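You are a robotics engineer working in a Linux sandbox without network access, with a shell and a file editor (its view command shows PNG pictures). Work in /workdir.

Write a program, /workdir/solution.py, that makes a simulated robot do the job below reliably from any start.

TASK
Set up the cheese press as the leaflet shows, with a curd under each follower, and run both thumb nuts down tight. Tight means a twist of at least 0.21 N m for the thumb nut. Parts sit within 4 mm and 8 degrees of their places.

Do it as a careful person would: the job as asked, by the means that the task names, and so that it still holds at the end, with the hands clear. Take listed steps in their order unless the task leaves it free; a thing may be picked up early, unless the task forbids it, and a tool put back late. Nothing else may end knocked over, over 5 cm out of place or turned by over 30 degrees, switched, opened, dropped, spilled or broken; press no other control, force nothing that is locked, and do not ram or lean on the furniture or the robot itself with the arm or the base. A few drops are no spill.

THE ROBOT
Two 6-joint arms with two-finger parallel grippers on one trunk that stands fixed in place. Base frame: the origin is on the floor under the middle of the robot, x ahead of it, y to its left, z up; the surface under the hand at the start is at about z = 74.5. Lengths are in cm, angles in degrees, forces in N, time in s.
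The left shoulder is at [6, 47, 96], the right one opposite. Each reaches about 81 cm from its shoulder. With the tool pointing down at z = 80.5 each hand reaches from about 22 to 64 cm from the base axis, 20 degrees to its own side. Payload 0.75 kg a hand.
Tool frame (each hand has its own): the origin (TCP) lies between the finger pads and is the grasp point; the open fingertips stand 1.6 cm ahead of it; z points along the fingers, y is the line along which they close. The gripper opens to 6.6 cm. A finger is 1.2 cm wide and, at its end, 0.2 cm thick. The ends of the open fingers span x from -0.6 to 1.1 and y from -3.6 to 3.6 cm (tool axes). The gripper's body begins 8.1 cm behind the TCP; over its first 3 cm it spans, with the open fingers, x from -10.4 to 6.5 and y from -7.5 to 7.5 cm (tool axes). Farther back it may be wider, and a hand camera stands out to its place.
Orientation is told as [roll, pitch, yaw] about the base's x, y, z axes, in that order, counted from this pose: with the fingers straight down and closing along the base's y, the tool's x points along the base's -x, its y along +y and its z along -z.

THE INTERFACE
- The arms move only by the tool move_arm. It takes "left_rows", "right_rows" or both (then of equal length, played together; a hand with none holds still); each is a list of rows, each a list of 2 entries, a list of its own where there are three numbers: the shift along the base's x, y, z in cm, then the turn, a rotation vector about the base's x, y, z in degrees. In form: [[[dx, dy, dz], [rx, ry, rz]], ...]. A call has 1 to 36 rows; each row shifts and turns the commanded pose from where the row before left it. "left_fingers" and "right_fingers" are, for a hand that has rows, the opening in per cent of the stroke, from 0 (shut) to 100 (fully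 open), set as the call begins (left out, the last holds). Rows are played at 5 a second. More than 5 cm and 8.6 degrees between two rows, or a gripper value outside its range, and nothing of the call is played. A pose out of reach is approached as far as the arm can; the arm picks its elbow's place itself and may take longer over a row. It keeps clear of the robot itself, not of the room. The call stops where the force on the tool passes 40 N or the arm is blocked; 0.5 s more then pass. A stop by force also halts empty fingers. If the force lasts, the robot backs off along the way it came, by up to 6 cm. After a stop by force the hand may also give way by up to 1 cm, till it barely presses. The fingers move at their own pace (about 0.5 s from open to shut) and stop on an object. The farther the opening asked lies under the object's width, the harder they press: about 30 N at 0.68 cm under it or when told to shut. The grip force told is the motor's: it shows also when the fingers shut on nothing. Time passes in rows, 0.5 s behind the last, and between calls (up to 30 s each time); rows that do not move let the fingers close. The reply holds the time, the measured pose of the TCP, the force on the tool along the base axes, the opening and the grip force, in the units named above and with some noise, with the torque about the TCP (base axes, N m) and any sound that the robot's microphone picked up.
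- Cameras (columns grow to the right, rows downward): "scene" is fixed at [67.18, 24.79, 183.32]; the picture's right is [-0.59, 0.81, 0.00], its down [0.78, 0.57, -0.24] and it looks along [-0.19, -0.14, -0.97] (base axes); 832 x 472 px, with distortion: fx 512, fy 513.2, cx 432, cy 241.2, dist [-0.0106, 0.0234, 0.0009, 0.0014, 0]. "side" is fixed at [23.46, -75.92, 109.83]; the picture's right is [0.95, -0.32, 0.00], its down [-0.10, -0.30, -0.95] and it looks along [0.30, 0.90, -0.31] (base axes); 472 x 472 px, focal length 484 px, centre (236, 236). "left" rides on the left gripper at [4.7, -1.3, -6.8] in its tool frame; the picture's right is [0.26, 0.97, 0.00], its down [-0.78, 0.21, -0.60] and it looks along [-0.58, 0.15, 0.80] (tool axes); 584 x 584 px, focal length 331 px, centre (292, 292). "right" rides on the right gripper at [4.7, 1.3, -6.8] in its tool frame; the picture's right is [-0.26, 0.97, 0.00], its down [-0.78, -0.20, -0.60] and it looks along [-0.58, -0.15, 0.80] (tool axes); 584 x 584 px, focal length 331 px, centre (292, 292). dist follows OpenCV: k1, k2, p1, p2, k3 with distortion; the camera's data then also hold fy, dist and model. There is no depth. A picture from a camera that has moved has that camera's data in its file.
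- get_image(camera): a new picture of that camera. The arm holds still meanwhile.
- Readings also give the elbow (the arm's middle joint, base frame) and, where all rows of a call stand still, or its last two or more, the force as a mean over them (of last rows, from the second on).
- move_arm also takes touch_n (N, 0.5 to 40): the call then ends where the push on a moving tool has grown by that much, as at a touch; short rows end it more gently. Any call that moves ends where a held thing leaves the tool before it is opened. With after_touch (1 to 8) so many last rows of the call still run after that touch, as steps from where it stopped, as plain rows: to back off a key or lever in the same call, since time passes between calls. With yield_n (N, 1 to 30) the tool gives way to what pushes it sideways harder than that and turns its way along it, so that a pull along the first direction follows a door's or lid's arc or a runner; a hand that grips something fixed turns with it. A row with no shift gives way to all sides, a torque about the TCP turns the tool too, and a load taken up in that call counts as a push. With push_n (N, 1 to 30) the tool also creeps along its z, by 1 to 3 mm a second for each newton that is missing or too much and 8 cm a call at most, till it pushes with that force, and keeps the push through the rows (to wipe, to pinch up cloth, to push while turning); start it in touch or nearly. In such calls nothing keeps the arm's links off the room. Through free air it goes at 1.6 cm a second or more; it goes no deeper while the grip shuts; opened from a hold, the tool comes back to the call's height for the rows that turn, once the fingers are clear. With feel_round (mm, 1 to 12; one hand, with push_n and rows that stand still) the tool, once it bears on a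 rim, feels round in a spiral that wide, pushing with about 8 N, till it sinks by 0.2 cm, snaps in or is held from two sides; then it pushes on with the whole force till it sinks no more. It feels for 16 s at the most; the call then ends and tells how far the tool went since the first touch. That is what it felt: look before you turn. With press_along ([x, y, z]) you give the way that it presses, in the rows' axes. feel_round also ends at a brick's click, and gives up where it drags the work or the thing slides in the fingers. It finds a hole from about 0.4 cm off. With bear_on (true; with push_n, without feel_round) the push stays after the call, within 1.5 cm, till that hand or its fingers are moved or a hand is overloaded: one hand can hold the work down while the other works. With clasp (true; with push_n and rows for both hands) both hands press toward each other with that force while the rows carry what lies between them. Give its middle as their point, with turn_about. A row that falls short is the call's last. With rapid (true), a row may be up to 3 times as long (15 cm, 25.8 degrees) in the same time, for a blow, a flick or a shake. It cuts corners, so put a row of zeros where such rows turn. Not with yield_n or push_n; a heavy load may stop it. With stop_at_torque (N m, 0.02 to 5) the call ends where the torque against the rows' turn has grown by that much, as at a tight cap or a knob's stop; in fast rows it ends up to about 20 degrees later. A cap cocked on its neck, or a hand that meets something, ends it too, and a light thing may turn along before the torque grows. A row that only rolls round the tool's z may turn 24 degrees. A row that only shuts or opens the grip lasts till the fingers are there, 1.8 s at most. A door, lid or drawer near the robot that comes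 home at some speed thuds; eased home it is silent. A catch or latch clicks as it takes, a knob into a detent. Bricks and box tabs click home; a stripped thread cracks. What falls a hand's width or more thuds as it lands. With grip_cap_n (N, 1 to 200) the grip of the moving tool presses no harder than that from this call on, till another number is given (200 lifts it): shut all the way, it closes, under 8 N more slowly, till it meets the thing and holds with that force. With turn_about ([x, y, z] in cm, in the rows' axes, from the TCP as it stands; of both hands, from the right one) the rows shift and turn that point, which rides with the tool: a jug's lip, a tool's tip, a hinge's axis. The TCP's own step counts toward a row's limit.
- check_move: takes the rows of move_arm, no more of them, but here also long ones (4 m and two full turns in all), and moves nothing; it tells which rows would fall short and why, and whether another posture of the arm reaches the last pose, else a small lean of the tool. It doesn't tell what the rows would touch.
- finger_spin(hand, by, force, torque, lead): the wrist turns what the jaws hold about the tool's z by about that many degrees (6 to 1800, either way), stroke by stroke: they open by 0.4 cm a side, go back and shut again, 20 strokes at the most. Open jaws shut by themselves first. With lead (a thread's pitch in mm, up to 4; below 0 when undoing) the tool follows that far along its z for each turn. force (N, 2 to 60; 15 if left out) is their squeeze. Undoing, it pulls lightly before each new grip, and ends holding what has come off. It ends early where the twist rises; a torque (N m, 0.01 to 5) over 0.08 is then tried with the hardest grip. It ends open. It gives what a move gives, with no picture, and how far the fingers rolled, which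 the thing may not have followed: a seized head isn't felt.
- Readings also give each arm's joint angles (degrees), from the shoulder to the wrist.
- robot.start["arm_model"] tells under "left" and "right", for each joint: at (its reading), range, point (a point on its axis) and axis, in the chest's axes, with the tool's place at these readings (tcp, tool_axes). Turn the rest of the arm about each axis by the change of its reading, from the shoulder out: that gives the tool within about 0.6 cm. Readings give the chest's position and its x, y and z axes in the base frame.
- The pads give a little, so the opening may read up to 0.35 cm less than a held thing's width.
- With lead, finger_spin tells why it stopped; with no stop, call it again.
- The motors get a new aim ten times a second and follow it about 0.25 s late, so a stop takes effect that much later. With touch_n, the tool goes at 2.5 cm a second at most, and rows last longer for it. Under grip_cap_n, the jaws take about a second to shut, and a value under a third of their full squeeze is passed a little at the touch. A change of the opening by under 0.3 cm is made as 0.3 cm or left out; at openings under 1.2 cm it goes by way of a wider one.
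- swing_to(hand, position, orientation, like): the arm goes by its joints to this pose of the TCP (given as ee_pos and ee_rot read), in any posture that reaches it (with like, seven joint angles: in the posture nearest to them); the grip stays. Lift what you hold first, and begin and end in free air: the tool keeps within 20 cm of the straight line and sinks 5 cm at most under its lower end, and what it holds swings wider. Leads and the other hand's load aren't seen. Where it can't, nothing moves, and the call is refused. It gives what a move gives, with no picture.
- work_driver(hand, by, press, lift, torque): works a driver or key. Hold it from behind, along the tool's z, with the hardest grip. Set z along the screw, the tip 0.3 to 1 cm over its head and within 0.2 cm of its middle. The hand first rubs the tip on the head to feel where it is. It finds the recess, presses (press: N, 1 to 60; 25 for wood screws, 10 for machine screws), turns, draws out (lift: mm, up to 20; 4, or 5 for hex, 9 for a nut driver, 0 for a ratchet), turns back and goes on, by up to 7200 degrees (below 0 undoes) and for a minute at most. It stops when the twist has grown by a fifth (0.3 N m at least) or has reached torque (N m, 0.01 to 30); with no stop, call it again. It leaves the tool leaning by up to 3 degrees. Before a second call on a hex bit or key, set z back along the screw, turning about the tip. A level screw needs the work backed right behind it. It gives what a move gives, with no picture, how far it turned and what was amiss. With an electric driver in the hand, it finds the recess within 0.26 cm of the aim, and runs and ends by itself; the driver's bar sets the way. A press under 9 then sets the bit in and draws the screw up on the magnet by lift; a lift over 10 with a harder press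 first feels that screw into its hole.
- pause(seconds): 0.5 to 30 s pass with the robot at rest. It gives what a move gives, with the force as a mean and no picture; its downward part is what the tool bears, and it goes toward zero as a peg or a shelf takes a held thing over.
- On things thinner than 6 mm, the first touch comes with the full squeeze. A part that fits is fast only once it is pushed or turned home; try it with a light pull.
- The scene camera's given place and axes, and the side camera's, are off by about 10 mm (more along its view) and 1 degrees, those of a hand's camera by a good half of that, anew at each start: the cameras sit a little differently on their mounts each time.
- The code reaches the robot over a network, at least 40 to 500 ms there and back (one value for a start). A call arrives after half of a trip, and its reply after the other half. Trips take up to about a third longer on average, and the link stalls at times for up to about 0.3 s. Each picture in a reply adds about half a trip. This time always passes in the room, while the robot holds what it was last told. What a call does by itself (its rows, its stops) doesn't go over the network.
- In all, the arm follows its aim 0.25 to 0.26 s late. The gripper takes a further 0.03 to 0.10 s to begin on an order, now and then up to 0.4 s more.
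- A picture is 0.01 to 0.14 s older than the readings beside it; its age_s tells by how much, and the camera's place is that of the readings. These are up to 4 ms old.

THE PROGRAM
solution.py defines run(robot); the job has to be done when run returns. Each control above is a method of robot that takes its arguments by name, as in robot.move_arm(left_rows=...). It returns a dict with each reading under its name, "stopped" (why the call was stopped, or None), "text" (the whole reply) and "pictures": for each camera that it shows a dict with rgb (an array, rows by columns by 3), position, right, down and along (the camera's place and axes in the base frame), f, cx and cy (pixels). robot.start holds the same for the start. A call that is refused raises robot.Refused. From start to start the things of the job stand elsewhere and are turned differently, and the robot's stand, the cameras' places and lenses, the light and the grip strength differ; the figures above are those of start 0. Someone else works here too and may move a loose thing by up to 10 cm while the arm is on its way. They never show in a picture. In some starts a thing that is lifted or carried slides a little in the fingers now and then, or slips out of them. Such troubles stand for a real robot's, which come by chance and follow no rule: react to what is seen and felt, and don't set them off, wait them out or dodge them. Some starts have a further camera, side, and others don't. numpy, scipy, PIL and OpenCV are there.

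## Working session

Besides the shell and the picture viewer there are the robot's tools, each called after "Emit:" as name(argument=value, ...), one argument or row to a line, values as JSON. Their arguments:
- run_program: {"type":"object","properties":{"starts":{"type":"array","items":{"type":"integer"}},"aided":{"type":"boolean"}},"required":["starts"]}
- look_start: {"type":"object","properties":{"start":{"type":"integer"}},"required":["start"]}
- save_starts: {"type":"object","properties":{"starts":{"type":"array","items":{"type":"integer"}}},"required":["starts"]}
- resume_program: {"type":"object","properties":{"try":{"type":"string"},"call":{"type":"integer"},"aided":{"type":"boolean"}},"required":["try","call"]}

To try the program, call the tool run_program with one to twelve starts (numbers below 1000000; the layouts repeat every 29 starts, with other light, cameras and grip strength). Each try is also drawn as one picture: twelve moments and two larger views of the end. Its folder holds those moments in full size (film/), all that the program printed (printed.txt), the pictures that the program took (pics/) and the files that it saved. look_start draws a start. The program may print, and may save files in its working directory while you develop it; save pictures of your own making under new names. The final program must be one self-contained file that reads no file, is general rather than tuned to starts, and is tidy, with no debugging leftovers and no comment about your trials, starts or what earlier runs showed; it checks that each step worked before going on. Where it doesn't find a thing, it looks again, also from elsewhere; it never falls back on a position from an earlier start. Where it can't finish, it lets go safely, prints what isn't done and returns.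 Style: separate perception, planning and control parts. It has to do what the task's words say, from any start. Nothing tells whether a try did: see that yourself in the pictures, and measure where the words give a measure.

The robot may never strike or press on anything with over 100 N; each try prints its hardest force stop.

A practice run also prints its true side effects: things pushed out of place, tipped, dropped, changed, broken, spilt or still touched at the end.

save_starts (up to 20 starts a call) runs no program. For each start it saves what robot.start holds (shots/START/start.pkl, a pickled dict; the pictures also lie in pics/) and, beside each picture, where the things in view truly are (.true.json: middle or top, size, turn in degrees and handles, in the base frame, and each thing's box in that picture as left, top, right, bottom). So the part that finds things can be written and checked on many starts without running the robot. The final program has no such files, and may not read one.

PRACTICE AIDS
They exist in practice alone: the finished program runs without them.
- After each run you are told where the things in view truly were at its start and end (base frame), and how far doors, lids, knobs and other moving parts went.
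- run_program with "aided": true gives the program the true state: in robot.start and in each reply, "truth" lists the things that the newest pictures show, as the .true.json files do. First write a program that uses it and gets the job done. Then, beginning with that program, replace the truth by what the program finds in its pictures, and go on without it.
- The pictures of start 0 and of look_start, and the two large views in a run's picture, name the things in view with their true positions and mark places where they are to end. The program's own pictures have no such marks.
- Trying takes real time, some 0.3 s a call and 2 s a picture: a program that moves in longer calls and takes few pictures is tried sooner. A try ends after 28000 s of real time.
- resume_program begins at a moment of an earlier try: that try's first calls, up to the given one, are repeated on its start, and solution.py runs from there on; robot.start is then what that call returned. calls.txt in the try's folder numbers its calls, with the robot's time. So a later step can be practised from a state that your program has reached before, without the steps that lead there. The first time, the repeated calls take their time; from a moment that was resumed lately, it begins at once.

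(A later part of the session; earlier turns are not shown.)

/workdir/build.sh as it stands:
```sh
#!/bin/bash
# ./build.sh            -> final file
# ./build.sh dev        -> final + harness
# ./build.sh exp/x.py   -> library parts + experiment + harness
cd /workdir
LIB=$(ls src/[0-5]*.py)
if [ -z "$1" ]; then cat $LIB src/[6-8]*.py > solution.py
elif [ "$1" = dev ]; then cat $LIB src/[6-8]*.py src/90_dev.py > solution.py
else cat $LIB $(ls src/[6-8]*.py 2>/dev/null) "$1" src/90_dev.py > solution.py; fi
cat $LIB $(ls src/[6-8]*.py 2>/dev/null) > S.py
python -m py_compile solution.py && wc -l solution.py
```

```bash
cd /workdir; cat src/50_control.py src/45_base.py; ./build.sh dev
```

```text
# ======================================================================================
# CONTROL: the arms, and the skills made of their moves
# ======================================================================================

class Arm:
    """One arm: what it reads, where it truly is, and the commands that its friction asks for."""

    FRICTION = np.array([(0.17, 0.25, 0.0, 0.2, 0.1, 0.2), (-0.12, -0.7, -0.6, -0.15, -0.15, -0.1)])
    FRICTION_BY_LOAD = np.array([(0, -0.55, 0, 0, 0, 0), (0, -1.85, 0, 0, 0, 0)])
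    SHOULDER, ROLL_END = np.eye(6)[1], 160

    def __init__(self, hand, start):
        self.hand = hand
        self.kinematics = Kinematics((6, 47 if hand == "left" else -47, 96))
        self.load = self.hold = None
        self.read(start)
        self.command = self.kinematics.pose(self.told)
        self.eye = HandEye(self.kinematics, self.command.inverse() @ told_camera(start["pictures"][hand]))
        self.friction = self.FRICTION.copy()

    def read(self, reply):
        R = Rotation.from_euler("xyz", reply[self.hand + "_ee_rot"], degrees=True).as_matrix()
        self.opening = reply[self.hand + "_width"]
        self.stand_at(self.kinematics.joints(Pose(reply[self.hand + "_ee_pos"], R @ Hand.DOWN)))

    def stand_at(self, told):
        self.told = told
        if self.load:
            self.load.pose = self.tool @ self.hold.inverse()

    @property
    def tool(self):
        return self.eye.tool(self.told)

    def leads(self, q):
        """How far the command must be from each joint at q to turn it up, and to turn it down."""
        return self.friction + self.FRICTION_BY_LOAD * Kinematics.leverage(q)

    def resting_leads(self, q):
        """The leads between which the joints stay at q."""
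        up, down = self.leads(q)
        return (up + down) / 2 + np.outer(ENDS, np.abs(up - down) / 8)

    def commands(self, path):
        """Commands for a path of joint readings, in which each joint that moves is led by its friction.

        Returns the poses, the joint angles of the last one, and a pose in which the arm then rests.
        """
        lead = np.clip(self.kinematics.joints(self.command) - self.told, *self.resting_leads(self.told))
        poses = []
        for before, q in zip([self.told] + path, path):
            lead = np.select((q - before > 0.01, q - before < -0.01), self.leads(q), lead)
            poses.append(self.kinematics.pose(q + lead))
        return poses, q + lead, self.kinematics.pose(q + np.clip(lead, *self.resting_leads(q)))

    def rows(self, poses):
        rows = []
        for pose in poses:
            shift, turn = pose.p - self.command.p, rotation_vector(pose.R @ self.command.R.T)
            parts = int(max(norm(shift) / 4.9, norm(turn) / 8.4)) + 1
            rows += [[(shift / parts).tolist(), (turn / parts).tolist()]] * parts
            self.command = pose
        return rows

    def learn_friction(self, before, way, aim):
        """Takes the lag that a free move has left behind its aim as the lead of the next."""
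        ways = np.outer((1, -1), way)
        errors, moved = aim - self.told - self.leads(self.told), (self.told - before) * np.sign(way) > 0.1
        self.friction += np.where(ways > 0.01, 0.5, 0.3) * np.sum(errors * (moved & (ways > 0.01)), axis=0)
        self.friction += errors * (~moved & (ways > 0.08) & (errors * way > 0))

    def line(self, goal, step=2.5):
        """Joint readings along a straight way that starts and ends gently."""
        return [self.eye.told_joints(self.tool.toward(goal, share)) for share in eased(span(self.tool, goal) / step)]

    def through(self, stations, step):
        """Joint readings along a route, slowing down at each of its stations."""
        return [a + share * (b - a) for a, b in zip(stations, stations[1:])
                for share in eased(max(span(self.eye.tool(a), self.eye.tool(b)), np.abs(b - a).max() / 2.2) / step)]

    def miss(self, q, goal, points):
        """How far points of the tool and its attitude are off at q. Up and down count less."""
        tool = self.eye.tool(q)
        sinking = unit(self.eye.tool(q + self.SHOULDER)(points) - tool(points))
        off = tool(points) - goal(points)
        off -= 0.7 * sinking * np.sum(off * sinking, axis=1, keepdims=True)
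        return np.r_[off.ravel() / len(points) ** 0.5, 0.025 * rotation_vector(tool.R @ goal.R.T)]

    def nudge(self, goal, points):
        """The step toward a near goal that promises most, given that each joint that moves lands a little off."""
        now = self.miss(self.told, goal, points)
        slopes = np.array([(self.miss(self.told + 0.1 * e, goal, points) - now) / 0.1 for e in np.eye(6)]).T
        options = []
        for chosen in itertools.product((0, 1), repeat=6):
            J = slopes * chosen
            step = -np.linalg.solve(J.T @ J + 1e-4 * np.eye(6), J.T @ now)
            options.append((np.sum((now + J @ step) ** 2) + np.sum((0.11 * J) ** 2) + 2e-4 * sum(chosen), step))
        return min(options, key=lambda option: option[0])[1]


def eased(length):
    """Shares of a way, length steps long at full speed, that starts and ends gently."""
    shares = np.linspace(0, 1, int(1.25 * length) + 3)[1:]
    return 0.5 * shares + 0.5 * shares ** 2 * (3 - 2 * shares)


class Rig:
    """Both arms and the calls to the robot."""

    STILL = [[0, 0, 0], [0, 0, 0]]

    def __init__(self, robot):
        self.robot, self.reply = robot, robot.start
        self.arms = [Arm(hand, robot.start) for hand in HANDS]
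        self.eyes = [arm.eye for arm in self.arms]

    def call(self, name, **arguments):
        self.reply = getattr(self.robot, name)(**arguments)
        for arm in self.arms:
            arm.read(self.reply)
        return self.reply

    def play(self, paths, free=True, **options):
        """Moves arms along paths of joint readings; free says that they end touching nothing."""
        before, aims, rows = {arm: arm.told for arm in paths}, {}, {}
        for arm, path in paths.items():
            poses, aims[arm], resting = arm.commands(path)
            rows[arm] = arm.rows(poses + poses[-1:] * 2 + [resting])
        length = max(len(own) for own in rows.values())
        for first in range(0, length, 36):
            part = {arm.hand + "_rows": (own + [self.STILL] * (length - len(own)))[first:first + 36] for arm, own in rows.items()}
            reply = self.call("move_arm", **part, **options)
            if reply["stopped"] or any("out of reach" in name for name in reply):
                self.anchor(*paths)
                raise Setback(f"a move was {reply['stopped'] or 'out of reach'}")
        for arm, path in paths.items() if free else ():
            if np.abs(path[-1] - arm.told).max() > 6:
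                self.anchor(arm)
                raise Setback(f"the {arm.hand} arm has not got where it was sent")
            last_leg = path[-1] - ([before[arm]] + path)[max(0, len(path) - 4)]
            arm.learn_friction(before[arm], np.where(last_leg * (path[-1] - before[arm]) > 0, last_leg, 0), aims[arm])

    def anchor(self, *arms):
        """Names the commanded pose outright, as rows only tell its changes and a stop loses track of it."""
        for arm in arms:
            arm.command = arm.kinematics.pose(arm.told + arm.leads(arm.told).mean(0))
            angles = Rotation.from_matrix(arm.command.R @ Hand.DOWN).as_euler("xyz", degrees=True)
            try:
                self.call("swing_to", hand=arm.hand, position=arm.command.p.tolist(), orientation=angles.tolist(),
                          like=self.reply[arm.hand + "_joint angles"])
            except self.robot.Refused:
                arm.command = arm.kinematics.pose(arm.told)

    def roll(self, arm, by, opening, force=200, pace=23.5, **options):
        """Sets the fingers, then turns the hand about its axis, by pace in a row. Returns the twist against the turn."""
        count, axis = int(abs(by) / pace) + 1, arm.command.axis
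        rows = [self.STILL] + [[[0, 0, 0], (axis * by / count).tolist()]] * count
        arm.command = arm.command.turned(axis * by)
        self.call("move_arm", **{arm.hand + "_rows": rows, arm.hand + "_fingers": 100 * opening / Hand.OPEN}, grip_cap_n=force, **options)
        return -np.sign(by) * (axis @ self.reply[arm.hand + "_moment"])

    def move(self, arm, goal, step=2.0, **options):
        self.play({arm: arm.line(goal, step)}, **options)

    def settle(self, arm, goal, points, tolerance):
        """Nudges an arm until points of its tool are where they would be at the goal."""
        for leniency in np.linspace(1, 1.6, 12):
            step = arm.nudge(goal, points)
            if norm(arm.miss(arm.told, goal, points)[:-3]) < leniency * tolerance or not step.any():
                break
            self.play({arm: [arm.told + step]})

    def press(self, arm, fall):
        """Lowers an arm by its shoulder alone, so that no other joint leaves its place."""
        rate = arm.tool.p[2] - arm.eye.tool(arm.told + Arm.SHOULDER).p[2]
        self.play({arm: [arm.told + share * fall / rate * Arm.SHOULDER for share in (0.25, 0.5, 0.75, 1)]}, free=False)

    def fingers(self, arms, opening, force=200):
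        """Sets the opening of the hands; 0 shuts them with that force."""
        arguments = {arm.hand + "_rows": [self.STILL] for arm in arms}
        arguments.update({arm.hand + "_fingers": float(min(100 * opening / Hand.OPEN, 100)) for arm in arms})
        self.call("move_arm", **arguments, grip_cap_n=force)

    def look(self, arm):
        view = View(self.robot.get_image(camera=arm.hand)["pictures"][arm.hand], arm.eye, arm.opening)
        arm.stand_at(view.joints)
        return view


def base_awkwardness(eyes, poses):
    """For poses of the base, how badly the arms reach its rods and the places of its molds."""
    places = np.array([pose(np.outer((-ROD_X, ROD_X, -RING_X, RING_X, 0), X)) for pose in poses])
    reach = np.array([norm((places - eye.kinematics.shoulder)[..., :2]) for eye in eyes])
    nuts = reach[..., :2].min(0)
    cost = ((np.maximum(nuts - 49, 0) / 3) ** 2).sum(1) + 100 * (nuts.max(1) > 55.5)
    cost += ((np.maximum(reach[..., 2:] - 52, 0) / 5) ** 2).sum((0, 2))
    return cost + ((np.maximum(reach[..., :2] - 60, 0) / 8) ** 2).sum((0, 2))


def base_goals(scene, eyes, base):
    """Poses on the bare table at which the press can be worked on, the best first."""
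    poses = [level_pose((x, y, base.pose.p[2]), base.pose.yaw + turn)
             for x in np.arange(27, 47, 1.0) for y in np.arange(-14, 15, 1.0) for turn in range(-90, 91, 10)]
    cost = base_awkwardness(eyes, poses)
    cost += [0.01 * abs(wrap(pose.yaw - base.pose.yaw)) + 0.02 * norm(pose.p - base.pose.p) for pose in poses]
    order = np.argsort(cost)[:4000]
    rim = BASE.shape.solids[0].rim(0.1, 0.6, 1.0)[0]
    rims = np.array([poses[i](rim) for i in order])
    rest = scene.without(base)
    room = rest.clearance(rims, 5, -np.inf).min(1)
    parts = rest.without(*scene.of(BOARD)).clearance(rims + Z, 5, -np.inf).min(1)
    covers = [any(np.all(np.abs(poses[i].local(thing.middle))[:2] < (12, 7)) for thing in rest.things) for i in order]
    inset = scene.inset(rims).min(1)
    cost = cost[order] + 0.3 * (5 - parts) ** 2 + np.maximum(2.5 - np.minimum(room, inset), 0) ** 2
    cost[(room < 1.2) | (inset < 1.0) | covers] = np.inf
    return [poses[order[i]] for i in np.argsort(cost) if cost[i] < 100]


def base_way(start, goal, lift, count):
    """Poses of the base from start to goal, lift above them; it turns mostly on the second half."""
    shares = np.linspace(0, 1, count)
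    shares = shares ** 2 * (3 - 2 * shares)
    return [Pose(start.toward(goal, share).p + Z * lift, start.toward(goal, share ** 1.5).R) for share in shares]


def plan_base_move(scene, eyes, base):
    """A goal for the base, how high to lift it, and for each arm the tool's pose in the base's frame."""
    rest, grip, tried = scene.without(base), GRIPS[BASE], []
    for goal in base_goals(scene, eyes, base):
        if len(tried) >= 25:
            break
        if any(norm(goal.p - other.p) < 2.5 and abs(wrap(goal.yaw - other.yaw)) < 15 for other in tried):
            continue
        tried.append(goal)
        underside = box_points((-11.7, -6.5, 0), (11.7, 6.5, 0.1), 0.8)
        underside = np.vstack([underside, underside + 2.4 * Z])
        for lift in (2.5, 4, 5.5, 7, 8.5, 10):
            way = base_way(base.pose, goal, lift, 16)
            if rest.clearance(np.array([pose(underside) for pose in way])).min() > 1.4:
                break
        way = [base.pose, *way[::3], goal]
        plans = []
        for turns in itertools.permutations(BASE.symmetries()):
            cost, tools = two_hands(scene, eyes, base, way, [[turn @ grasp.hold for grasp in grip.grasps] for turn in turns])
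            plans.append((cost, tools))
        cost, tools = min(plans, key=lambda plan: plan[0])
        if cost < 16 + len(tried):
            return goal, lift, tools
    raise Setback("the base cannot be brought within reach")


def two_hands(scene, eyes, base, way, choices):
    """The cheapest pair of holds with which both arms can follow the base along a way."""
    def costs(eye, hold):
        for pose in (way[0], way[-1], *way[1:-1]):
            yield strain(eye, pose @ hold)
        for pose in (way[0], way[-1]):
            yield strain(eye, (pose @ hold).backed(LOOK_BACK))

    def worst(eye, hold):
        finite = list(itertools.takewhile(np.isfinite, costs(eye, hold)))
        if len(finite) < len(way) + 2 or np.abs(np.diff([eye.told_joints(pose @ hold)[5] for pose in way])).max() > 120:
            return np.inf
        return max(finite)

    def surcharge(pair):
        if min(Hand.SHAPE.distance(pair[0].local(pair[1].backed(back)(Hand.BODY))).min() for back in (-LOOK_BACK, 0, LOOK_BACK)) < 3:
            return np.inf
        ends = [(way[0] @ hold).backed(back) for hold in pair for back in (0, 2, 4, LOOK_BACK)]
        along = [pose @ hold for pose in way for hold in pair]
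        return scene.crowding(ends, GRIPS[BASE].opening) + scene.without(base).crowding(along, GRIPS[BASE].opening)

    options = [sorted(((worst(eye, hold), hold) for hold in holds), key=lambda option: option[0])[:15] for eye, holds in zip(eyes, choices)]
    return cheapest([(a[0] + b[0], (a[1], b[1])) for a, b in itertools.product(*options)], surcharge)
2345 solution.py
```

Emit:
run_program(
  starts=[12],
  aided=true,
)

```text
start 12: the program ran to its end; ended at 1472 s after 708 calls; force stops 0; side effects: none; picture: runs/032_start12/film.png
truly, at the start (base frame, cm): cheese press base middle [48.0, 5.3, 83.3], turned 61.0 degrees; whey pan middle [61.0, 34.0, 76.3], turned -90.0 degrees; cheese mold middle [49.1, 41.3, 78.5], turned -69.0 degrees; cheese curd middle [55.7, -16.5, 77.5], turned -94.0 degrees; follower middle [44.0, -16.9, 77.7], turned -3.0 degrees; cheese mold middle [47.7, 32.6, 78.5], turned 94.0 degrees; cheese curd middle [55.0, -25.5, 77.5], turned -94.0 degrees; follower middle [36.4, -20.7, 76.7], turned 78.0 degrees; press bar middle [50.0, -31.2, 76.7], turned 176.0 degrees; press spring middle [68.7, 35.3, 76.0], turned 58.0 degrees; press spring middle [36.0, 23.0, 76.0], turned 168.0 degrees; thumb nut middle [54.2, -38.1, 76.3], turned -122.0 degrees; thumb nut middle [43.9, -38.5, 75.8], turned 140.0 degrees; first cheese press parts board middle [53.5, 34.0, 75.6], turned -90.0 degrees; second cheese press parts board middle [53.1, -24.8, 75.4], turned -94.0 degrees
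truly, at the end (base frame, cm): cheese press base middle [28.6, -0.2, 83.3], turned 85.0 degrees; whey pan middle [28.6, -0.2, 77.8], turned -94.0 degrees; cheese mold middle [28.3, -3.9, 80.4], turned -96.0 degrees; cheese curd middle [29.0, 3.5, 79.8], turned 69.0 degrees; follower middle [28.4, -3.9, 84.0], turned -19.0 degrees; cheese mold middle [28.8, 3.4, 80.4], turned -110.0 degrees; cheese curd middle [28.5, -4.1, 79.8], turned -95.0 degrees; follower middle [28.8, 3.4, 84.0], turned -119.0 degrees; press bar middle [28.7, -0.2, 87.1], turned -94.0 degrees; press spring middle [29.4, 9.5, 89.4], turned -89.0 degrees; press spring middle [27.9, -9.8, 89.4], turned -150.0 degrees; thumb nut middle [27.9, -9.9, 91.7], turned -126.0 degrees; thumb nut middle [29.4, 9.5, 91.7], turned -32.0 degrees; first cheese press parts board middle [53.5, 34.0, 75.6], turned -90.0 degrees; second cheese press parts board middle [53.3, -24.8, 75.4], turned -94.0 degrees
Setback: the curd is not where it was
Setback: the base is not where it was
The press is set up; the nuts bore 0.32 and 0.35 N m.
```

```bash
cd /workdir; cat exp/ctx.sh; cat exp/sum.sh; bash exp/ctx.sh 032_start12 14; tail -1 runs/032_start12/dev.txt
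```

```text
#!/bin/bash
# exp/ctx.sh RUN N : N lines before each setback
grep -v "stopped: None" /workdir/runs/$1/dev.txt | grep -B${2:-12} SETBACK | sed -E 's/ +/ /g' | cut -c1-170
#!/bin/bash
# exp/sum.sh RUN : the key lines of each dev.txt
for d in /workdir/runs/$1*; do echo "== $d"; grep -E "SETBACK|REACH|PUT |TIGHT|FAILED|real s|Error|calibrate" $d/dev.txt | sed -E 's/ p \[[^]]*\]//; s/ +/ /g' | cut -c1-${2:-110}; done
 fit#51 base n1 sup 0.51 k2/14 moved [-0.19 0.16 -0.09] turned [ 0. -0. -0.1] tilt 0.1 at [29.23 0.56 83.42]
 fit#52 mold n1 sup 0.63 k0/1 moved [ 0.02 -0.28 -0.01] turned [ 0.6 0.4 -0. ] tilt 0.1 at [29.37 -3.22 80.5 ]
 fit#53 curd n1 sup 0.48 k13/14 moved [0.08 0.29 0.22] turned [ 2.8 -4.4 -0. ] tilt 4.8 at [29.36 -3.02 86.56]
 fit#54 base n2 sup 0.27 k3/14 moved [-0.02 -0.03 0.04] turned [-0. -0. -0.] tilt 0.1 at [29.21 0.53 83.46]
 fit#55 mold n2 sup 0.59 k0/1 moved [-0.03 0.03 -0.02] turned [ 0.2 -0.7 0. ] tilt 0.6 at [29.33 -3.22 80.53]
 settle right: 6 calls, miss 0.15 -> 0.06 off [-0.01 -0.07 -0.05] rot [-0. 0.3 0.3]
 play [184 380s] right rows 4 free False at [29.26 -4.09 85.83] off [-0.05 -0. -0.06] F [-4.2, -7.8, -2.5]
 fit#56 base n1 sup 0.49 k13/14 moved [ 0.01 -0.44 -0.05] turned [ 0.1 -0.2 0.1] tilt 0.2 at [29.22 0.09 83.41]
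 fit#57 mold n1 sup 0.62 k0/1 moved [0.03 0.09 0.06] turned [-0.3 0. -0. ] tilt 0.8 at [29.39 -3.56 80.53]
 fit#58 curd n1 sup 0.56 k0/2 moved [ 0.09 -0.44 0.09] turned [0.2 0.1 0. ] tilt 0.2 at [29.39 -3.66 80.07]
 PUT off [-0.09 -0.06 0.08] tilt 0.2
checkpoint 188 time 384.5 cpu 119
[188 384s] REACH right curd lean 10 roll 0 p [0.12 0. 4.14] cost 0.1 tool tilt 10
 fit#59 curd n1 sup 0.01 k-1/14 moved [0. 0. 0.] turned [0. 0. 0.] tilt 0.0 at [ 55.09 -16.85 77.8 ] FAILED
[191 395s] SETBACK the curd is not where it was
--
 play [316 666s] right rows 3 free True at [ 49. -31.68 80.61] off [-0.37 0.01 -0.49] F [-5.9, -1.9, -0.7]
 fit#111 bar n2 sup 0.58 k0/2 moved [ 0.01 -0.01 -0.01] turned [ 0. 0. -0.] tilt 2.0 at [ 49.22 -31.63 77.03]
 fit#112 bar n1 sup 0.64 k0/1 moved [ 0. -0.01 -0.02] turned [ 0. -0. 0.] tilt 2.1 at [ 49.22 -31.64 77. ]
 settle right: 0 calls, miss 0.13 -> 0.13 off [-0.14 0.01 -0.37] rot [-0.1 0.4 -0.1]
 play [320 671s] right rows 4 free False at [ 49.23 -31.74 77.69] off [-0.25 -0.08 -0.34] F [0.7, 1.0, -0.6]
 play [321 673s] right rows 1 free False at [ 49.57 -31.62 78.18] off [0.09 0.03 0.09] F [6.7, 3.1, -0.7]
 width [(3.33, 20.8)]
 fit#113 bar n1 sup 0.81 k0/2 moved [ 0.02 0.01 -0.06] turned [ 0.1 -0.2 -0. ] tilt 2.0 at [ 49.06 -31.72 78.97]
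[324 676s] PUT bar lean 0 roll 0 p [ 0.35 -0.01 2. ] to [29.23 0.17 86.48] cost 0.0
 play [326 685s] right rows 7 free True at [33.82 0.65 96.32] off [ 0.1 -0.02 -0.98] F [10.8, 16.0, 3.7]
 fit#114 bar n1 sup 0.62 k0/2 moved [ 0. 0.01 -0. ] turned [-0.1 0.1 -0. ] tilt 1.1 at [33.9 0.29 95.05]
 fit#115 base n1 sup 0.66 k0/2 moved [ 0.1 0. -0.01] turned [ 0. -0. 0.3] tilt 0.2 at [29.36 0.18 83.49]
 fit#116 bar n1 sup 0.59 k0/2 moved [ 0. 0.02 -0. ] turned [-0.1 0.1 -0. ] tilt 0.2 at [29.43 0.12 95.92]
 fit#117 base n2 sup 0.18 k-1/14 moved [0. 0. 0.] turned [0. 0. 0.] tilt 0.2 at [29.36 0.18 83.49] FAILED
[329 688s] SETBACK the base is not where it was
real s 1981 cpu 314 sim 1472.1 pics 200
```

```bash
cd /workdir; cat src/25_fit.py src/30_search.py
```

```text
class Thing:
    """A part of some kind at a pose."""

    def __init__(self, kind, pose):
        self.kind, self.shape, self.pose = kind, kind.shape, pose

    @property
    def middle(self):
        return self.pose(self.shape.middle)

    def distance(self, points):
        return self.shape.distance(self.pose.local(points))

    def gap(self, other):
        """How far apart two things are; negative if they cut into each other."""
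        return min(a.distance(b.pose(b.shape.skin)).min() for a, b in ((self, other), (other, self)))

    def hides(self, eye, points, flare=0.0):
        """Which points lie behind this thing for the eye, or within an angle, flare (radians), of its outline."""
        rays = unit(eye - points)
        passing = np.einsum("ni,ni->n", self.middle - points, rays)
        near = np.flatnonzero(norm(points + np.maximum(passing, 0)[:, None] * rays - self.middle) < self.shape.radius)
        hidden = np.zeros(len(points), bool)
        if len(near):
            first = np.maximum(passing[near] - self.shape.radius, 0.12)
            last = np.minimum(passing[near] + self.shape.radius, norm(eye - points[near]))
            steps = first[:, None] + np.maximum(last - first, 0)[:, None] * np.linspace(0, 1, 28) ** 1.5
            gaps = self.distance(points[near, None] + steps[..., None] * rays[near, None])
            hidden[near] = np.any(gaps < flare * np.minimum(steps, 9) - 0.025, axis=1)
        return hidden


def visible_edges(view, thing, others):
    """The thing's edge points and tangents, in its own frame, that the view shows."""
    points, tangents = thing.shape.edges(thing.pose.local(view.camera.p))
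    world = thing.pose(points)
    keep = np.flatnonzero(view.shows(world))
    for blocker in [thing, *others]:
        keep = keep[~blocker.hides(view.camera.p, world[keep], 0.03 * (blocker is not thing))]
    return points[keep], tangents[keep]


def find_edges(view, pixels, tangents, reach):
    """For each pixel, how far along its normal the likeliest edge lies, and how clear it is (0 to 1)."""
    normals = tangents[:, ::-1] * [1, -1]
    offsets = np.arange(-int(2 * reach) - 2, int(2 * reach) + 3)
    line = pixels[:, None] + offsets[:, None] * normals[:, None]
    places = np.concatenate([line + along * tangents[:, None] for along in (-1.3, 0, 1.3)]).astype(np.float32)
    colours = cv2.remap(view.rgb, places, None, cv2.INTER_LINEAR, borderMode=cv2.BORDER_REPLICATE)
    colours = colours.reshape(3, len(pixels), -1, 3).mean(0, dtype=np.float32)
    slope = norm(colours[:, 2:] - colours[:, :-2])
    before, here, after = slope[:, :-2], slope[:, 1:-1], slope[:, 2:]
    places = offsets[2:-2] + 0.5 * (after - before) / np.maximum(2 * here - before - after, 1e-3)
    clear = np.where((here >= before) & (here >= after), here ** 2 / (here ** 2 + 35.0 ** 2), 0)
    best = np.argmax(clear * np.exp(-0.5 * (np.clip(places, -50, 50) / reach) ** 2), axis=1)
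    rows = np.arange(len(pixels))
    return np.where(clear[rows, best] > 0, places[rows, best], 0), clear[rows, best], normals


COMPASS = np.array([rotation(Z * yaw) @ X for yaw in range(0, 180, 30)])


class Guess:
    """A pose that is expected, and how far a point of the part, the pivot, may shift and turn from it along some axes."""

    def __init__(self, pose, shift, turn, pivot, axes=np.eye(3)):
        self.pose, self.pivot, self.doubt = pose, pivot, 2 * np.max(shift)
        self.scale = np.kron(np.eye(2), axes.T) / np.r_[np.ones(3) * shift, np.ones(3) * turn][:, None]

    @classmethod
    def vague(cls, kind, pose, doubt):
        """For a part that may lie anyhow near a pose."""
        turn = np.degrees(doubt / kind.shape.radius)
        if kind.flat:
            return cls(level_pose([*pose.p[:2], TABLE_Z], pose.yaw), (doubt, doubt, 0.25), (0.4, 0.4, turn), kind.shape.middle)
        return cls(pose, doubt, turn, kind.shape.middle)

    @classmethod
    def resting(cls, thing, doubt):
        """For a thing that stands where it was seen or put, give or take doubt."""
        turn = min(np.degrees(doubt / 2 / thing.shape.radius), 4)
        tilt = 0.25 if thing.kind.flat else min(turn, 2)
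        return cls(thing.pose, (doubt / 2, doubt / 2, min(doubt / 2, 0.15)), (tilt, tilt, turn), thing.shape.middle)

    @classmethod
    def held(cls, thing, tool):
        """For a thing between the pads, along which it may slide and turn. They also square a pan's wall and a nut's lobes."""
        across = tool.R[:, 1]
        along = unit(np.cross(across, thing.pose.axis))
        turn = (5 if thing.kind is PAN else 1.5, 2, 8 if thing.kind is NUT else 1)
        return cls(thing.pose, (0.15, 0.08, 0.15), turn, thing.pose.local(tool.p), np.c_[along, across, np.cross(along, across)])

    def variants(self):
        """Guesses round this one, each off in one way."""
        changes = 1.5 * np.linalg.inv(self.scale).T
        for change in (*changes, *-changes):
            variant = copy.copy(self)
            variant.pose = self.pose.turned(change[3:], self.pose(self.pivot)).shifted(change[:3])
            yield variant

    def departure(self, pose):
        return self.scale @ np.r_[pose(self.pivot) - self.pose(self.pivot), rotation_vector(pose.R @ self.pose.R.T)]

    def surprise(self, pose):
        """How much more support a pose needs than the expected one."""
        return min(0.03 * np.log1p(self.departure(pose) ** 2).sum(), 0.28)


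def fit(kind, pose, views, others=(), doubt=0.8, guess=None):
    """Moves a part until its edges lie on those of the pictures.

    doubt is how far off it may be at first. Returns the pose and its support: the share of its
    edges that the pictures bear out, for the direction of edges where that is least. With a
    guess, which draws the part toward it, a direction without any edges does not count.
    """
    prior = guess or Guess.vague(kind, pose, 2 * doubt + 0.4)
    reaches = np.geomspace(doubt, 0.03, 4 + int(2.2 * np.log2(doubt / 0.03)))
    for step, reach in enumerate(reaches):
        if step % 4 == 0:
            seen = [(view, *visible_edges(view, Thing(kind, pose), others)) for view in views]
            seen = [entry for entry in seen if len(entry[1]) > 3]
        if not seen:
            return pose, 0.0
        pivot, slopes, misses, weights, agree = pose(prior.pivot), [], [], [], []
        for view, points, tangents in seen:
            world = pose(points)
            pixels, *nudged = view.project(world + 0.01 * np.r_[[0 * X], np.eye(3)][:, None])
            gradient = (np.stack(nudged, -1) - pixels[..., None]) / 0.01
            pixels_per_cm = view.f[0] / np.median(norm(world - view.camera.p))
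            width = np.clip(reach * pixels_per_cm, 1.0, 14)
            miss, clear, normals = find_edges(view, pixels, unit(np.einsum("nij,nj->ni", gradient, tangents @ pose.R.T)), width)
            push = np.einsum("ni,nij->nj", normals, gradient)
            slopes.append(np.c_[push, np.radians(np.cross(world - pivot, push))] / width)
            misses.append(miss / width)
            weights.append(clear)
            agree.append(clear * np.exp(-0.5 * (miss / max(1.2, 0.04 * pixels_per_cm)) ** 2))
        slopes, misses, weights, agree = np.vstack(slopes), *map(np.concatenate, (misses, weights, agree))
        stiffness, change = (1 + len(misses) / 25) * prior.scale.T, np.zeros(6)
        for _ in range(3):
            trust = weights / (1 + ((misses - slopes @ change) / 0.7) ** 2) ** 2
            change = np.linalg.solve((slopes.T * trust) @ slopes + stiffness @ prior.scale,
                                     slopes.T @ (trust * misses) - stiffness @ prior.departure(pose))
        pose = pose.turned(change[3:], pivot).shifted(change[:3])
    ways, unseen = (unit(slopes[:, :3]) @ COMPASS.T) ** 4, 0.02 * len(agree) + 2
    support = ((agree @ ways + unseen * agree.mean() * bool(guess)) / (ways.sum(0) + unseen)).min()
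    return pose, support * min(len(agree) / 12, 1)


def tone(rgb):
    """Colours as red over green, green over blue and brightness, all as logarithms."""
    return np.log(rgb.astype(np.float32) + 8) @ np.float32([[1, 0, 1 / 3], [-1, 1, 1 / 3], [0, -1, 1 / 3]])


def trust_map(view):
    """For each pixel, how well it shows the table: 0 behind the fingers and far away."""
    pixels = np.stack(np.meshgrid(*[(np.arange(73) + 0.5) * side / 73 for side in view.size]), -1).reshape(-1, 2)
    rays = unit(np.c_[(pixels - view.centre) / view.f, np.ones(len(pixels))]) @ view.camera.R.T
    trust = np.clip(2.5 * (-rays[:, 2] - 0.4), 0, 1) * ~view.behind_fingers(view.camera.p + 30 * rays)
    trust = cv2.erode(np.float32(trust).reshape(73, 73), np.ones((3, 3)))
    return cv2.resize(trust, view.rgb.shape[1::-1])


class Relief:
    """The edges and tones of many views, gathered in layers of cells over the table.

    Only what truly lies in a cell looks alike from all sides, so only that adds up there.
    """

    CELL, LAYER, LAYERS = 0.25, 0.5, 17
    CORNER, SIZE = vec(16, -68, TABLE_Z), (264, 544)

    def __init__(self, views):
        sums = np.zeros((self.LAYERS, *self.SIZE[::-1], 6), np.float32)
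        for view in views:
            image = np.dstack([cv2.GaussianBlur(view.rgb.astype(np.float32), (0, 0), 1.1), trust_map(view)])
            for k, layer in enumerate(sums):
                flat = view.flatten(image, self.CORNER + Z * k * self.LAYER, self.CELL, self.SIZE)
                trust = cv2.erode(flat[..., 3], np.ones((3, 3)))
                left, top, width, height = cv2.boundingRect(np.uint8(trust > 0))
                if width > 2 and height > 2:
                    window = np.s_[top:top + height, left:left + width]
                    layer[window] += self.evidence(flat[window][..., :3]) * trust[window][..., None]
        self.seen = sums[2, ..., 5].copy()
        self.tones = sums[..., 2:5] / (sums[..., 5:] + 1e-6)
        self.edges = np.array([[cv2.GaussianBlur(layer[..., i] / (layer[..., 5] + 0.7), (0, 0), 0.7) for i in (0, 1)] for layer in sums])

    @staticmethod
    def evidence(rgb):
        """For each cell: its edge as cosine and sine of twice its direction, its tone, and 1."""
        seamless = cv2.morphologyEx(rgb, cv2.MORPH_CLOSE, np.ones((3, 3)))
        dx, dy = (cv2.Sobel(seamless, -1, *order, scale=0.25) for order in ((1, 0), (0, 1)))
        xx, yy, xy = (np.einsum("...c,...c->...", a, b) for a, b in ((dx, dx), (dy, dy), (dx, dy)))
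        strength = xx + yy + 25.0 ** 2
        return np.dstack([(yy - xx) / strength, -2 * xy / strength, tone(rgb), np.ones_like(xx)])

    def table(self):
        """The outline of the table's top, as far as its tone is seen."""
        tones, seen = cv2.blur(self.tones[0], (7, 7)), self.seen > 0.7
        usual = np.median(tones[seen & (tones[..., 0] > np.median(tones[seen][:, 0]))], axis=0)
        alike = cv2.morphologyEx(np.uint8(seen & (norm((tones - usual) / (0.17, 0.22, 0.6)) < 1)), cv2.MORPH_OPEN, np.ones((9, 9)))
        _, patch_of, sizes, _ = cv2.connectedComponentsWithStats(alike)
        large = sizes[:, cv2.CC_STAT_AREA] > 0.25 * sizes[1:, cv2.CC_STAT_AREA].max()
        return ConvexHull(np.argwhere(large[patch_of] & (alike > 0))[:, ::-1] * self.CELL + self.CORNER[:2])

    def outline_scores(self, kind, pose):
        """For each cell, how well the edges agree with a part at pose, shifted there.

        Edges along it and across it must both agree, so that the table's seams cannot pass for a part.
        """
        eye = Z * (TABLE_Z + 200)
        points, tangents = kind.shape.edges(pose.local(eye))
        points, tangents = pose(points), tangents @ pose.R.T
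        keep = np.flatnonzero(~Thing(kind, pose).hides(eye, points) & (points[:, 2] < TABLE_Z + self.LAYER * (self.LAYERS - 1)))
        cells = np.rint((points - Z * TABLE_Z) / (self.CELL, self.CELL, self.LAYER)).astype(int)
        lengthwise = np.abs(tangents[keep] @ pose.R[:, 0]) > 0.7
        (width, height), scores = self.SIZE, np.zeros((2, *self.SIZE[::-1]), np.float32)
        for score, group in zip(scores, (keep[lengthwise], keep[~lengthwise])):
            group = group[::len(group) // 45 + 1]
            for (i, j, k), (x, y, _) in zip(cells[group], tangents[group].tolist()):
                edges = self.edges[max(k, 0), :, max(j, 0):height + min(j, 0), max(i, 0):width + min(i, 0)]
                score[max(-j, 0):height + min(-j, 0), max(-i, 0):width + min(-i, 0)] += (x * x - y * y) * edges[0] + 2 * x * y * edges[1]
            score /= len(group) + 1
        return 0.75 * scores.min(0) + 0.25 * scores.max(0)

    def darkness(self, kind, pose, layer):
        """For each cell, how much darker than its surroundings a part at pose would be there."""
        cells = np.int32(np.rint(pose(kind.shape.skin)[:, :2] / self.CELL))
        half = np.abs(cells).max() + 7
        inside = cv2.fillConvexPoly(np.zeros((2 * half + 1,) * 2, np.float32), cv2.convexHull(cells + half), 1)
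        round_it = cv2.dilate(inside, np.ones((13, 13))) - cv2.dilate(inside, np.ones((3, 3)))
        return cv2.filter2D(self.tones[layer, ..., 2], -1, round_it / round_it.sum() - inside / inside.sum())

    def holes(self, pose):
        """For each cell, how clearly both holes of a bar at pose would show there as dark spots."""
        brightness = self.tones[int((pose.p[2] + BAR.shape.height - TABLE_Z) / self.LAYER + 0.5), ..., 2]
        spots = cv2.dilate(cv2.blur(brightness, (9, 9)) - cv2.blur(brightness, (3, 3)), np.ones((3, 3))) * (self.seen > 2)
        step = np.rint(ROD_X * pose.R[:2, 0] / self.CELL).astype(int)
        return np.clip(np.minimum(*(np.roll(spots, end * step, (1, 0)) for end in ENDS)), 0, 0.5)

    def proposals(self, kind, known):
        """Poses for a part of this kind at different places, away from the known things, the likeliest first."""
        taken = np.zeros(self.SIZE[::-1], np.uint8)
        for thing in known:
            if thing.kind is not BOARD or kind is BOARD:
                cells = (thing.pose(thing.shape.skin) - self.CORNER)[:, :2] / self.CELL
                cv2.fillConvexPoly(taken, cv2.convexHull(np.int32(cells)), 1)
        barred = cv2.dilate(taken, np.ones((7, 7))) + 0.15 * np.maximum(2 - self.seen, 0)
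        best, which = np.full(taken.shape, -9, np.float32), np.zeros(taken.shape, int)
        poses, penalties = kind.resting_poses(), {}
        for k, pose in enumerate(poses):
            layer = int((pose(kind.core)[2] - TABLE_Z) / self.LAYER + 0.5)
            if layer not in penalties:
                misses = norm((cv2.blur(self.tones[layer], (5, 5)) - np.float32(kind.tone)) / np.float32(kind.spread))
                penalties[layer] = 0.02 * np.minimum(misses, 5) ** 2 + barred
            scores = self.outline_scores(kind, pose) - penalties[layer] - 0.03 * (pose.tilt > 10)
            if kind in (BAR, SPRING, NUT):
                scores += 0.6 * np.minimum(self.darkness(kind, pose, layer), 0.5)
            if kind is BAR:
                scores += 0.4 * self.holes(pose)
            which[scores > best] = k
            best = np.maximum(best, scores)
        while True:
            _, score, _, cell = cv2.minMaxLoc(best)
            if score < -0.1:
                return
            yield poses[which[cell[::-1]]].shifted(self.CORNER * (1, 1, 0) + self.CELL * vec(*cell, 0))
            cv2.circle(best, cell, 8, -9, -1)


GLIMPSED, SEEN, SURE, PLAIN = 0.2, 0.3, 0.45, 0.55


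def best_views(views, thing, count=6):
    """The views that show most of a thing from nearest."""
    points = thing.pose(thing.shape.skin[::len(thing.shape.skin) // 25 + 1])
    worth = [view.shows(points).mean() / norm(view.camera.p - thing.middle) for view in views]
    return [views[i] for i in np.argsort(worth)[::-1][:count] if worth[i] > 0.3 * max(worth)]


def polish(kind, pose, views, others, doubt=0.6, patience=10, guess=None):
    """Fits a part from a pose and from many round it, since edges that lie close can mislead a fit."""
    def worth(entry):
        return entry[1] - (guess.surprise(entry[0]) if guess else 0)

    best = fit(kind, pose, views, others, doubt, guess)
    x, y, z = extent = np.ptp(kind.shape.skin, axis=0)
    turn, shift = np.minimum(16, 100 / vec(max(y, z), max(x, z), max(x, y))), np.where(extent >= extent.max(), 0.7, 0.35)
    dice, idle = np.random.default_rng(len(views)), 0
    while idle < (patience if best[1] > 0.62 else 2.5 * patience):
        change = dice.normal(0, [*shift, *turn]) * (dice.random(6) < 0.55) * (0.4 if guess else 1.2)
        start = best[0] @ Pose(change[:3]).turned(change[3:], kind.shape.middle)
        trial = fit(kind, start, views, others, 0.15 if guess else 0.5, guess)
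        idle = 0 if worth(trial) > worth(best) + 0.02 else idle + 1
        best = max(best, trial, key=worth)
    return best


def straighten(kind, pose, support, views, others):
    """Stands a fitted part level, unless the views clearly tell of a tilt."""
    middle = kind.shape.middle
    if pose.tilt < 15:
        R = swing(pose.axis, Z) @ pose.R
        guess = Guess(Pose(pose(middle) - R @ middle, R), 0.5, (0.2, 0.2, 8), middle)
        straight = polish(kind, guess.pose, views, others, 0.4, 2, guess)
        if straight[1] > support - 0.05:
            return straight[0], min(straight[1], support)
    return pose, support


def plausible(thing, known):
    """Whether a thing rests on the table or on another without cutting into any."""
    gaps = [thing.pose(thing.shape.skin)[:, 2].min() - TABLE_Z, *map(thing.gap, known)]
    return -0.45 < min(gaps) < (1.2 if thing.kind is BAR else 0.7)


def other_ways(kind, pose):
    """Other poses in which a part may lie at the same place."""
    middle = pose(kind.shape.middle)
    if kind.period < OBLONG:
        return [Pose(middle - R @ kind.shape.middle, R) for R in kind.attitudes()]
    leans = np.minimum(22, 140 / np.ptp(kind.shape.skin, axis=0)[[1, 0, 2]])
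    poses = [level_pose(pose.p, pose.yaw) @ Pose().turned(leans * (a, b, 0), kind.shape.middle)
             for a in (-1, 0, 1) for b in (-1, 0, 1)]
    poses = [way.shifted(Z * (TABLE_Z + lift - way(kind.shape.skin)[:, 2].min())) for way in poses for lift in (0, 0.9)]
    return poses + [pose.turned(Z * turn).shifted(aside * pose.R[:, 1]) for aside in (-1.3, 0, 1.3) for turn in (-6, 0, 6)]


def identify(kind, pose, views, known):
    """The thing of this kind that fits the views best near a pose, however it is turned there."""
    thing, loose = Thing(kind, pose), kind in PARTS
    views = best_views(views, thing)
    fits = [fit(kind, pose, views, known, 0.7)]
    if loose and fits[0][1] < SURE:
        fits += [fit(kind, way, views, known, 0.7) for way in other_ways(kind, pose)]
    pose, support = max(fits, key=lambda entry: entry[1])
    thing.pose, thing.support = polish(kind, pose, views, known, patience=8 if loose and support > 0.2 else 2)
    if loose and thing.support > SEEN:
        pose, thing.support = straighten(kind, kind.squared(thing.pose), thing.support, views, known)
        thing.pose = kind.squared(pose)
    return thing if thing.support > SEEN and len(views) > 1 and plausible(thing, known) else None


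def search(kind, count, views, relief, known):
    """Up to count things of a kind that the views show apart from the known ones."""
    found = []
    for pose in itertools.islice(relief.proposals(kind, known), count + 7):
        sure = [thing for thing in found if thing.support > SURE]
        if len(sure) >= count:
            break
        if all(thing.distance(pose(kind.shape.middle)) > 1 for thing in sure):
            found += filter(None, [identify(kind, pose, views, known)])
        found.sort(key=lambda thing: -thing.support)
        found = [a for k, a in enumerate(found) if all(norm(a.middle - b.middle) > a.shape.radius for b in found[:k])]
    return found[:count]


def fittings(boards, bar):
    """What is fixed on the boards: the rests on the one by the bar, pins on the other."""
    boards = sorted(boards, key=lambda board: norm(board.middle - bar.middle))
    return [Thing(kind, BOARD.nearest(board.pose, level_pose(0 * Z, -90))) for kind, board in zip((RESTS, PINS), boards)]


def candidates(kind, guess, views, others, fixed):
    """Fits of a known part. Unless it is fixed in the press, it is also sought in poses that the guess does not expect."""
    fits = [polish(kind, guess.pose, views, others, guess.doubt, 3, guess)]
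    for variant in guess.variants() if fits[0][1] < PLAIN else ():
        pose = fit(kind, variant.pose, views, others, guess.doubt / 2, variant)[0]
        fits.append(fit(kind, pose, views, others, 0.05, guess))
    if not fixed:
        pose = kind.nearest(polish(kind, guess.pose, views, others, 0.7, 3)[0], guess.pose)
        fits.append(fit(kind, pose, views, others, 0.05, Guess(pose, 0.1, 1, guess.pivot)))
    return fits


def refit(kind, guess, views, others, need, fixed=False):
    """The pose of a known part as the views show it, or None if none finds the support that it needs."""
    fits = [(pose, support, guess.surprise(pose)) for pose, support in candidates(kind, guess, views, others, fixed)]
    worth = {pose: support - surprise for pose, support, surprise in fits if support > need + 0.4 * surprise}
    return max(worth, key=worth.get, default=None)


def confirm(thing, views, things, need):
    """A thing's pose if it is about where it was, else None."""
    others = [other for other in things if other is not thing]
    return refit(thing.kind, Guess.resting(thing, 0.6), best_views(views, thing), others, need)


def find_press_again(scene, press, views, relief):
    """Measures the base and what is seated on it as one, wherever they are now. Tells whether they are found."""
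    whole = Thing(Kind("press", 1, Assembly(press.parts()), OBLONG, flat=True), press.base.pose)
    others = scene.without(*press.parts()).things
    pose = confirm(whole, views, others, SEEN)
    for found in [] if pose else search(whole.kind, 1, views, relief, others):
        pose = BASE.nearest(found.pose, whole.pose)
    if pose:
        press.move_to(pose)
    return bool(pose)


def review(scene, press, views, relief, need):
    """Brings the parts in the scene and in the press up to date with the views.

    What has been seated counts as seated till it is seen somewhere else.
    """
    for thing in [thing for thing in scene.without(*press.parts()).things if thing.kind in PARTS]:
        thing.pose = confirm(thing, views, scene.things, need)
        if not thing.pose:
            scene.things.remove(thing)
    for kind in scene.lacks():
        scene.things += search(kind, kind.count - len(scene.of(kind)), views, relief, scene.things)
    for seat in filter(press.shows, reversed(press.seats)):
        pose = confirm(seat.part, views, scene.things, SURE)
        for found in [] if pose else search(seat.kind, 1, views, relief, scene.things):
            pose = found.pose if found.support > PLAIN else None
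        if pose and not seat.holds(pose):
            seat.part.pose, seat.part = pose, None
    for seat in itertools.takewhile(lambda seat: seat.host.part, press.vacant()):
        if seat.kind in scene.lacks() and (pose := confirm(Thing(seat.kind, seat.pose), views, scene.things, need)):
            scene.things.append(Thing(seat.kind, pose))
        seat.part = next((thing for thing in scene.of(seat.kind) if seat.holds(thing.pose)), None)
```

```bash
cd /workdir; export OMP_NUM_THREADS=1; cat exp/rq.py | head -40; python exp/rq.py 032_start12:117 032_start12:54
```

```text
"""python exp/rq.py RUN:i RUN:if ...  overlays from several runs (f = full picture, z = zoom on the first rod top)"""
from rp import *
ims=[]; C={}
for a in sys.argv[1:]:
    r,i=a.split(':'); F=C.setdefault(r,fits(r))
    kind,p0,p1,V,others,doubt,axis=get(r,int(i.strip('fz')),F); v=V[-1]
    if i.endswith('z'):
        c=min((p1([e*ROD_X,0,ROD_TOP]) for e in ENDS),key=lambda p:norm(p-v.tool.p))
        pts=[v.project(p(visible_edges(v,Thing(kind,p),others)[0])) for p in (p1,)]
        im=crop(v,c,2.5,496,np.vstack(pts),[(255,0,0)]*len(pts[0]))
    elif i.endswith('f') or kind.shape.radius>8: im=full(v,[Thing(kind,p1),Thing(kind,p0)],others,.85)
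    else:
        pts=[v.project(p(visible_edges(v,Thing(kind,p),others)[0])) for p in (p1,p0)]
        im=crop(v,p1(kind.shape.middle),kind.shape.radius*1.5,496,np.vstack(pts),[(255,0,0)]*len(pts[0])+[(0,255,0)]*len(pts[1]))
    cv2.putText(im,'%s %s'%(a[-9:],kind.name),(5,20),0,.6,(255,255,0),2); ims.append(im)
sheet(ims,3)
```

View /workdir/v/a.png

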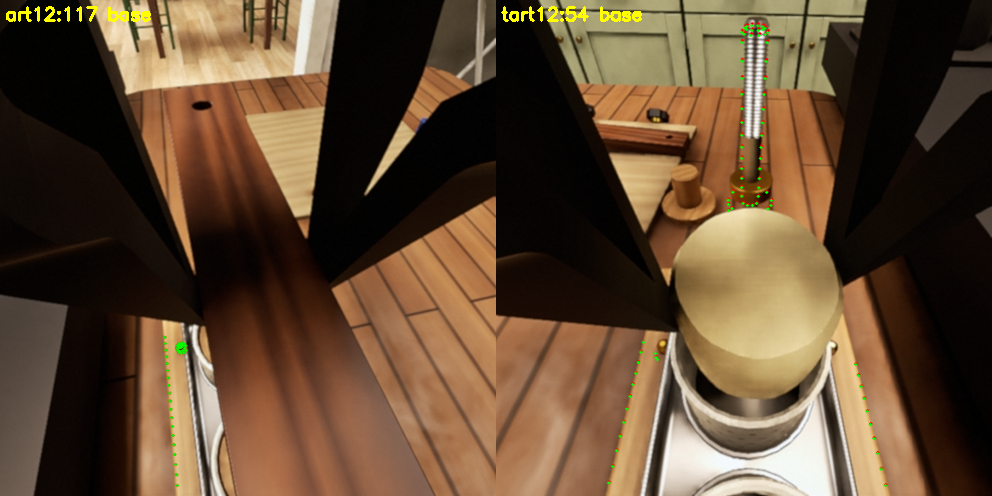

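```bash
cd /workdir; cat src/20_calibration.py | sed -n 1,110p
```

```text
# ======================================================================================
# PERCEPTION
# ======================================================================================

def told_camera(picture):
    """The pose of a picture's camera as the robot tells it."""
    axes = np.array([picture["right"], picture["down"], picture["along"]], float).T
    return Pose(picture["position"], Rotation.from_matrix(axes).as_matrix())


class View:
    """A hand camera's picture. The camera's axes are x right, y down, z along."""

    def __init__(self, picture, eye, opening):
        self.rgb = np.asarray(picture["rgb"])
        self.f = vec(picture["f"], picture.get("fy", picture["f"]))
        self.centre = vec(picture["cx"], picture["cy"]) - 0.5
        self.size = vec(self.rgb.shape[1], self.rgb.shape[0])
        self.lens = np.c_[np.diag([*self.f, 0])[:, :2], [*self.centre, 1]]
        if np.any(picture.get("dist", 0)):
            self.rgb = cv2.undistort(self.rgb, self.lens, np.asarray(picture["dist"], float))
        self.eye, self.opening = eye, opening
        self.joints = eye.kinematics.joints(told_camera(picture) @ eye.told_mount.inverse())
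        self.locate()

    def locate(self):
        """Works out where the tool and the camera truly were."""
        self.tool = self.eye.tool(self.joints)
        self.camera = self.tool @ self.eye.mount
        return self.camera

    def project(self, points):
        """Pixels of points; those behind the camera land far outside the picture."""
        local = self.camera.local(points)
        return local[..., :2] / np.maximum(local[..., 2:], 1e-3) * self.f + self.centre

    def inside(self, pixels, margin=0.0):
        return np.all((pixels >= margin) & (pixels <= self.size - 1 - margin), axis=-1)

    def behind_fingers(self, points):
        return Hand.hides(self.tool.local(self.camera.p), self.tool.local(points), self.opening)

    def shows(self, points):
        return self.inside(self.project(points), 4) & ~self.behind_fingers(points)

    def flatten(self, image, corner, cell, size):
        """An image of this view laid on the level plane through corner; rows are y, columns x."""
        to_pixels = self.lens @ self.camera.R.T @ np.c_[cell * X, cell * Y, corner - self.camera.p]
        flat = cv2.warpPerspective(image, to_pixels, size, flags=cv2.INTER_LINEAR | cv2.WARP_INVERSE_MAP)
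        flat[to_pixels[2, 0] * np.arange(size[0]) + to_pixels[2, 1] * np.arange(size[1])[:, None] < -to_pixels[2, 2]] = 0
        return flat


class HandEye:
    """How one arm's true joints, camera mount and stand differ from what its motors tell."""

    SPREAD = vec(2, 1, 1, 5, 3, 3, 0.6, 0.6, 0.8, 0.6, 0.6, 0.6, 0.1, 0.1, 0.1)

    def __init__(self, kinematics, told_mount):
        self.kinematics, self.told_mount = kinematics, told_mount
        self.errors = np.zeros(len(self.SPREAD))
        self.stand = Pose()

    def joint_error(self, q):
        """Offsets of the joints, and the sag of three of them under the arm's weight."""
        shoulder, elbow, wrist = self.errors[12:]
        return self.errors[:6] + vec(0, shoulder, elbow, 0, wrist, 0) * Kinematics.leverage(q)

    def tool(self, told_joints):
        return self.stand @ self.kinematics.pose(told_joints + self.joint_error(told_joints))

    def told_joints(self, tool):
        """The joint readings at which the tool truly has this pose."""
        q = self.kinematics.joints(self.stand.inverse() @ tool)
        return q - self.joint_error(q - self.errors[:6])

    @property
    def mount(self):
        """The camera's true pose in the tool frame."""
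        return Pose(self.told_mount.p + self.errors[6:9], rotation(self.errors[9:12]) @ self.told_mount.R)


def table_features(view, scale=10, extent=42):
    """Texture points of a view laid flat on the table: rays (camera axes) and descriptors."""
    corner = vec(*(view.camera.p + 0.4 * extent * view.camera.axis)[:2] - extent, TABLE_Z)
    flat = view.flatten(view.rgb, corner, 1 / scale, (2 * extent * scale,) * 2)
    lit = cv2.erode((cv2.blur(flat.max(2), (7, 7)) > 45).astype(np.uint8), np.ones((13, 13)))
    sift, grey = cv2.SIFT_create(2000, contrastThreshold=0.01), cv2.cvtColor(flat, cv2.COLOR_RGB2GRAY)
    keys = list({key.pt: key for key in sift.detect(grey, lit) if key.size < 14}.values())
    for key in keys:
        key.angle = 0
    keys, found = sift.compute(grey, keys)
    if not keys:
        return np.zeros((0, 3)), np.zeros((0, 128), np.float32)
    places = corner + np.c_[(np.array([key.pt for key in keys]) - 0.25) / scale, np.zeros(len(keys))]
    return unit(view.camera.local(places)), unit(np.sqrt(found))


def match_pair(a, b, cameras, doubt):
    """Indices of the texture points that two views share, if the cameras are off by doubt at most."""
    (rays_a, looks_a), (rays_b, looks_b) = a, b
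    world = [rays @ camera.R.T for rays, camera in zip((rays_a, rays_b), cameras)]
    places = [camera.p + w * (TABLE_Z + 0.5 - camera.p[2]) / w[:, 2:] for w, camera in zip(world, cameras)]
    i, j = np.nonzero(cdist(*places) < doubt + 2)
    apart = np.abs(unit(np.cross(world[0][i], world[1][j])) @ (cameras[0].p - cameras[1].p))
    i, j = i[apart < doubt], j[apart < doubt]
    if len(i) < 30:
        return i[:0], j[:0]
```

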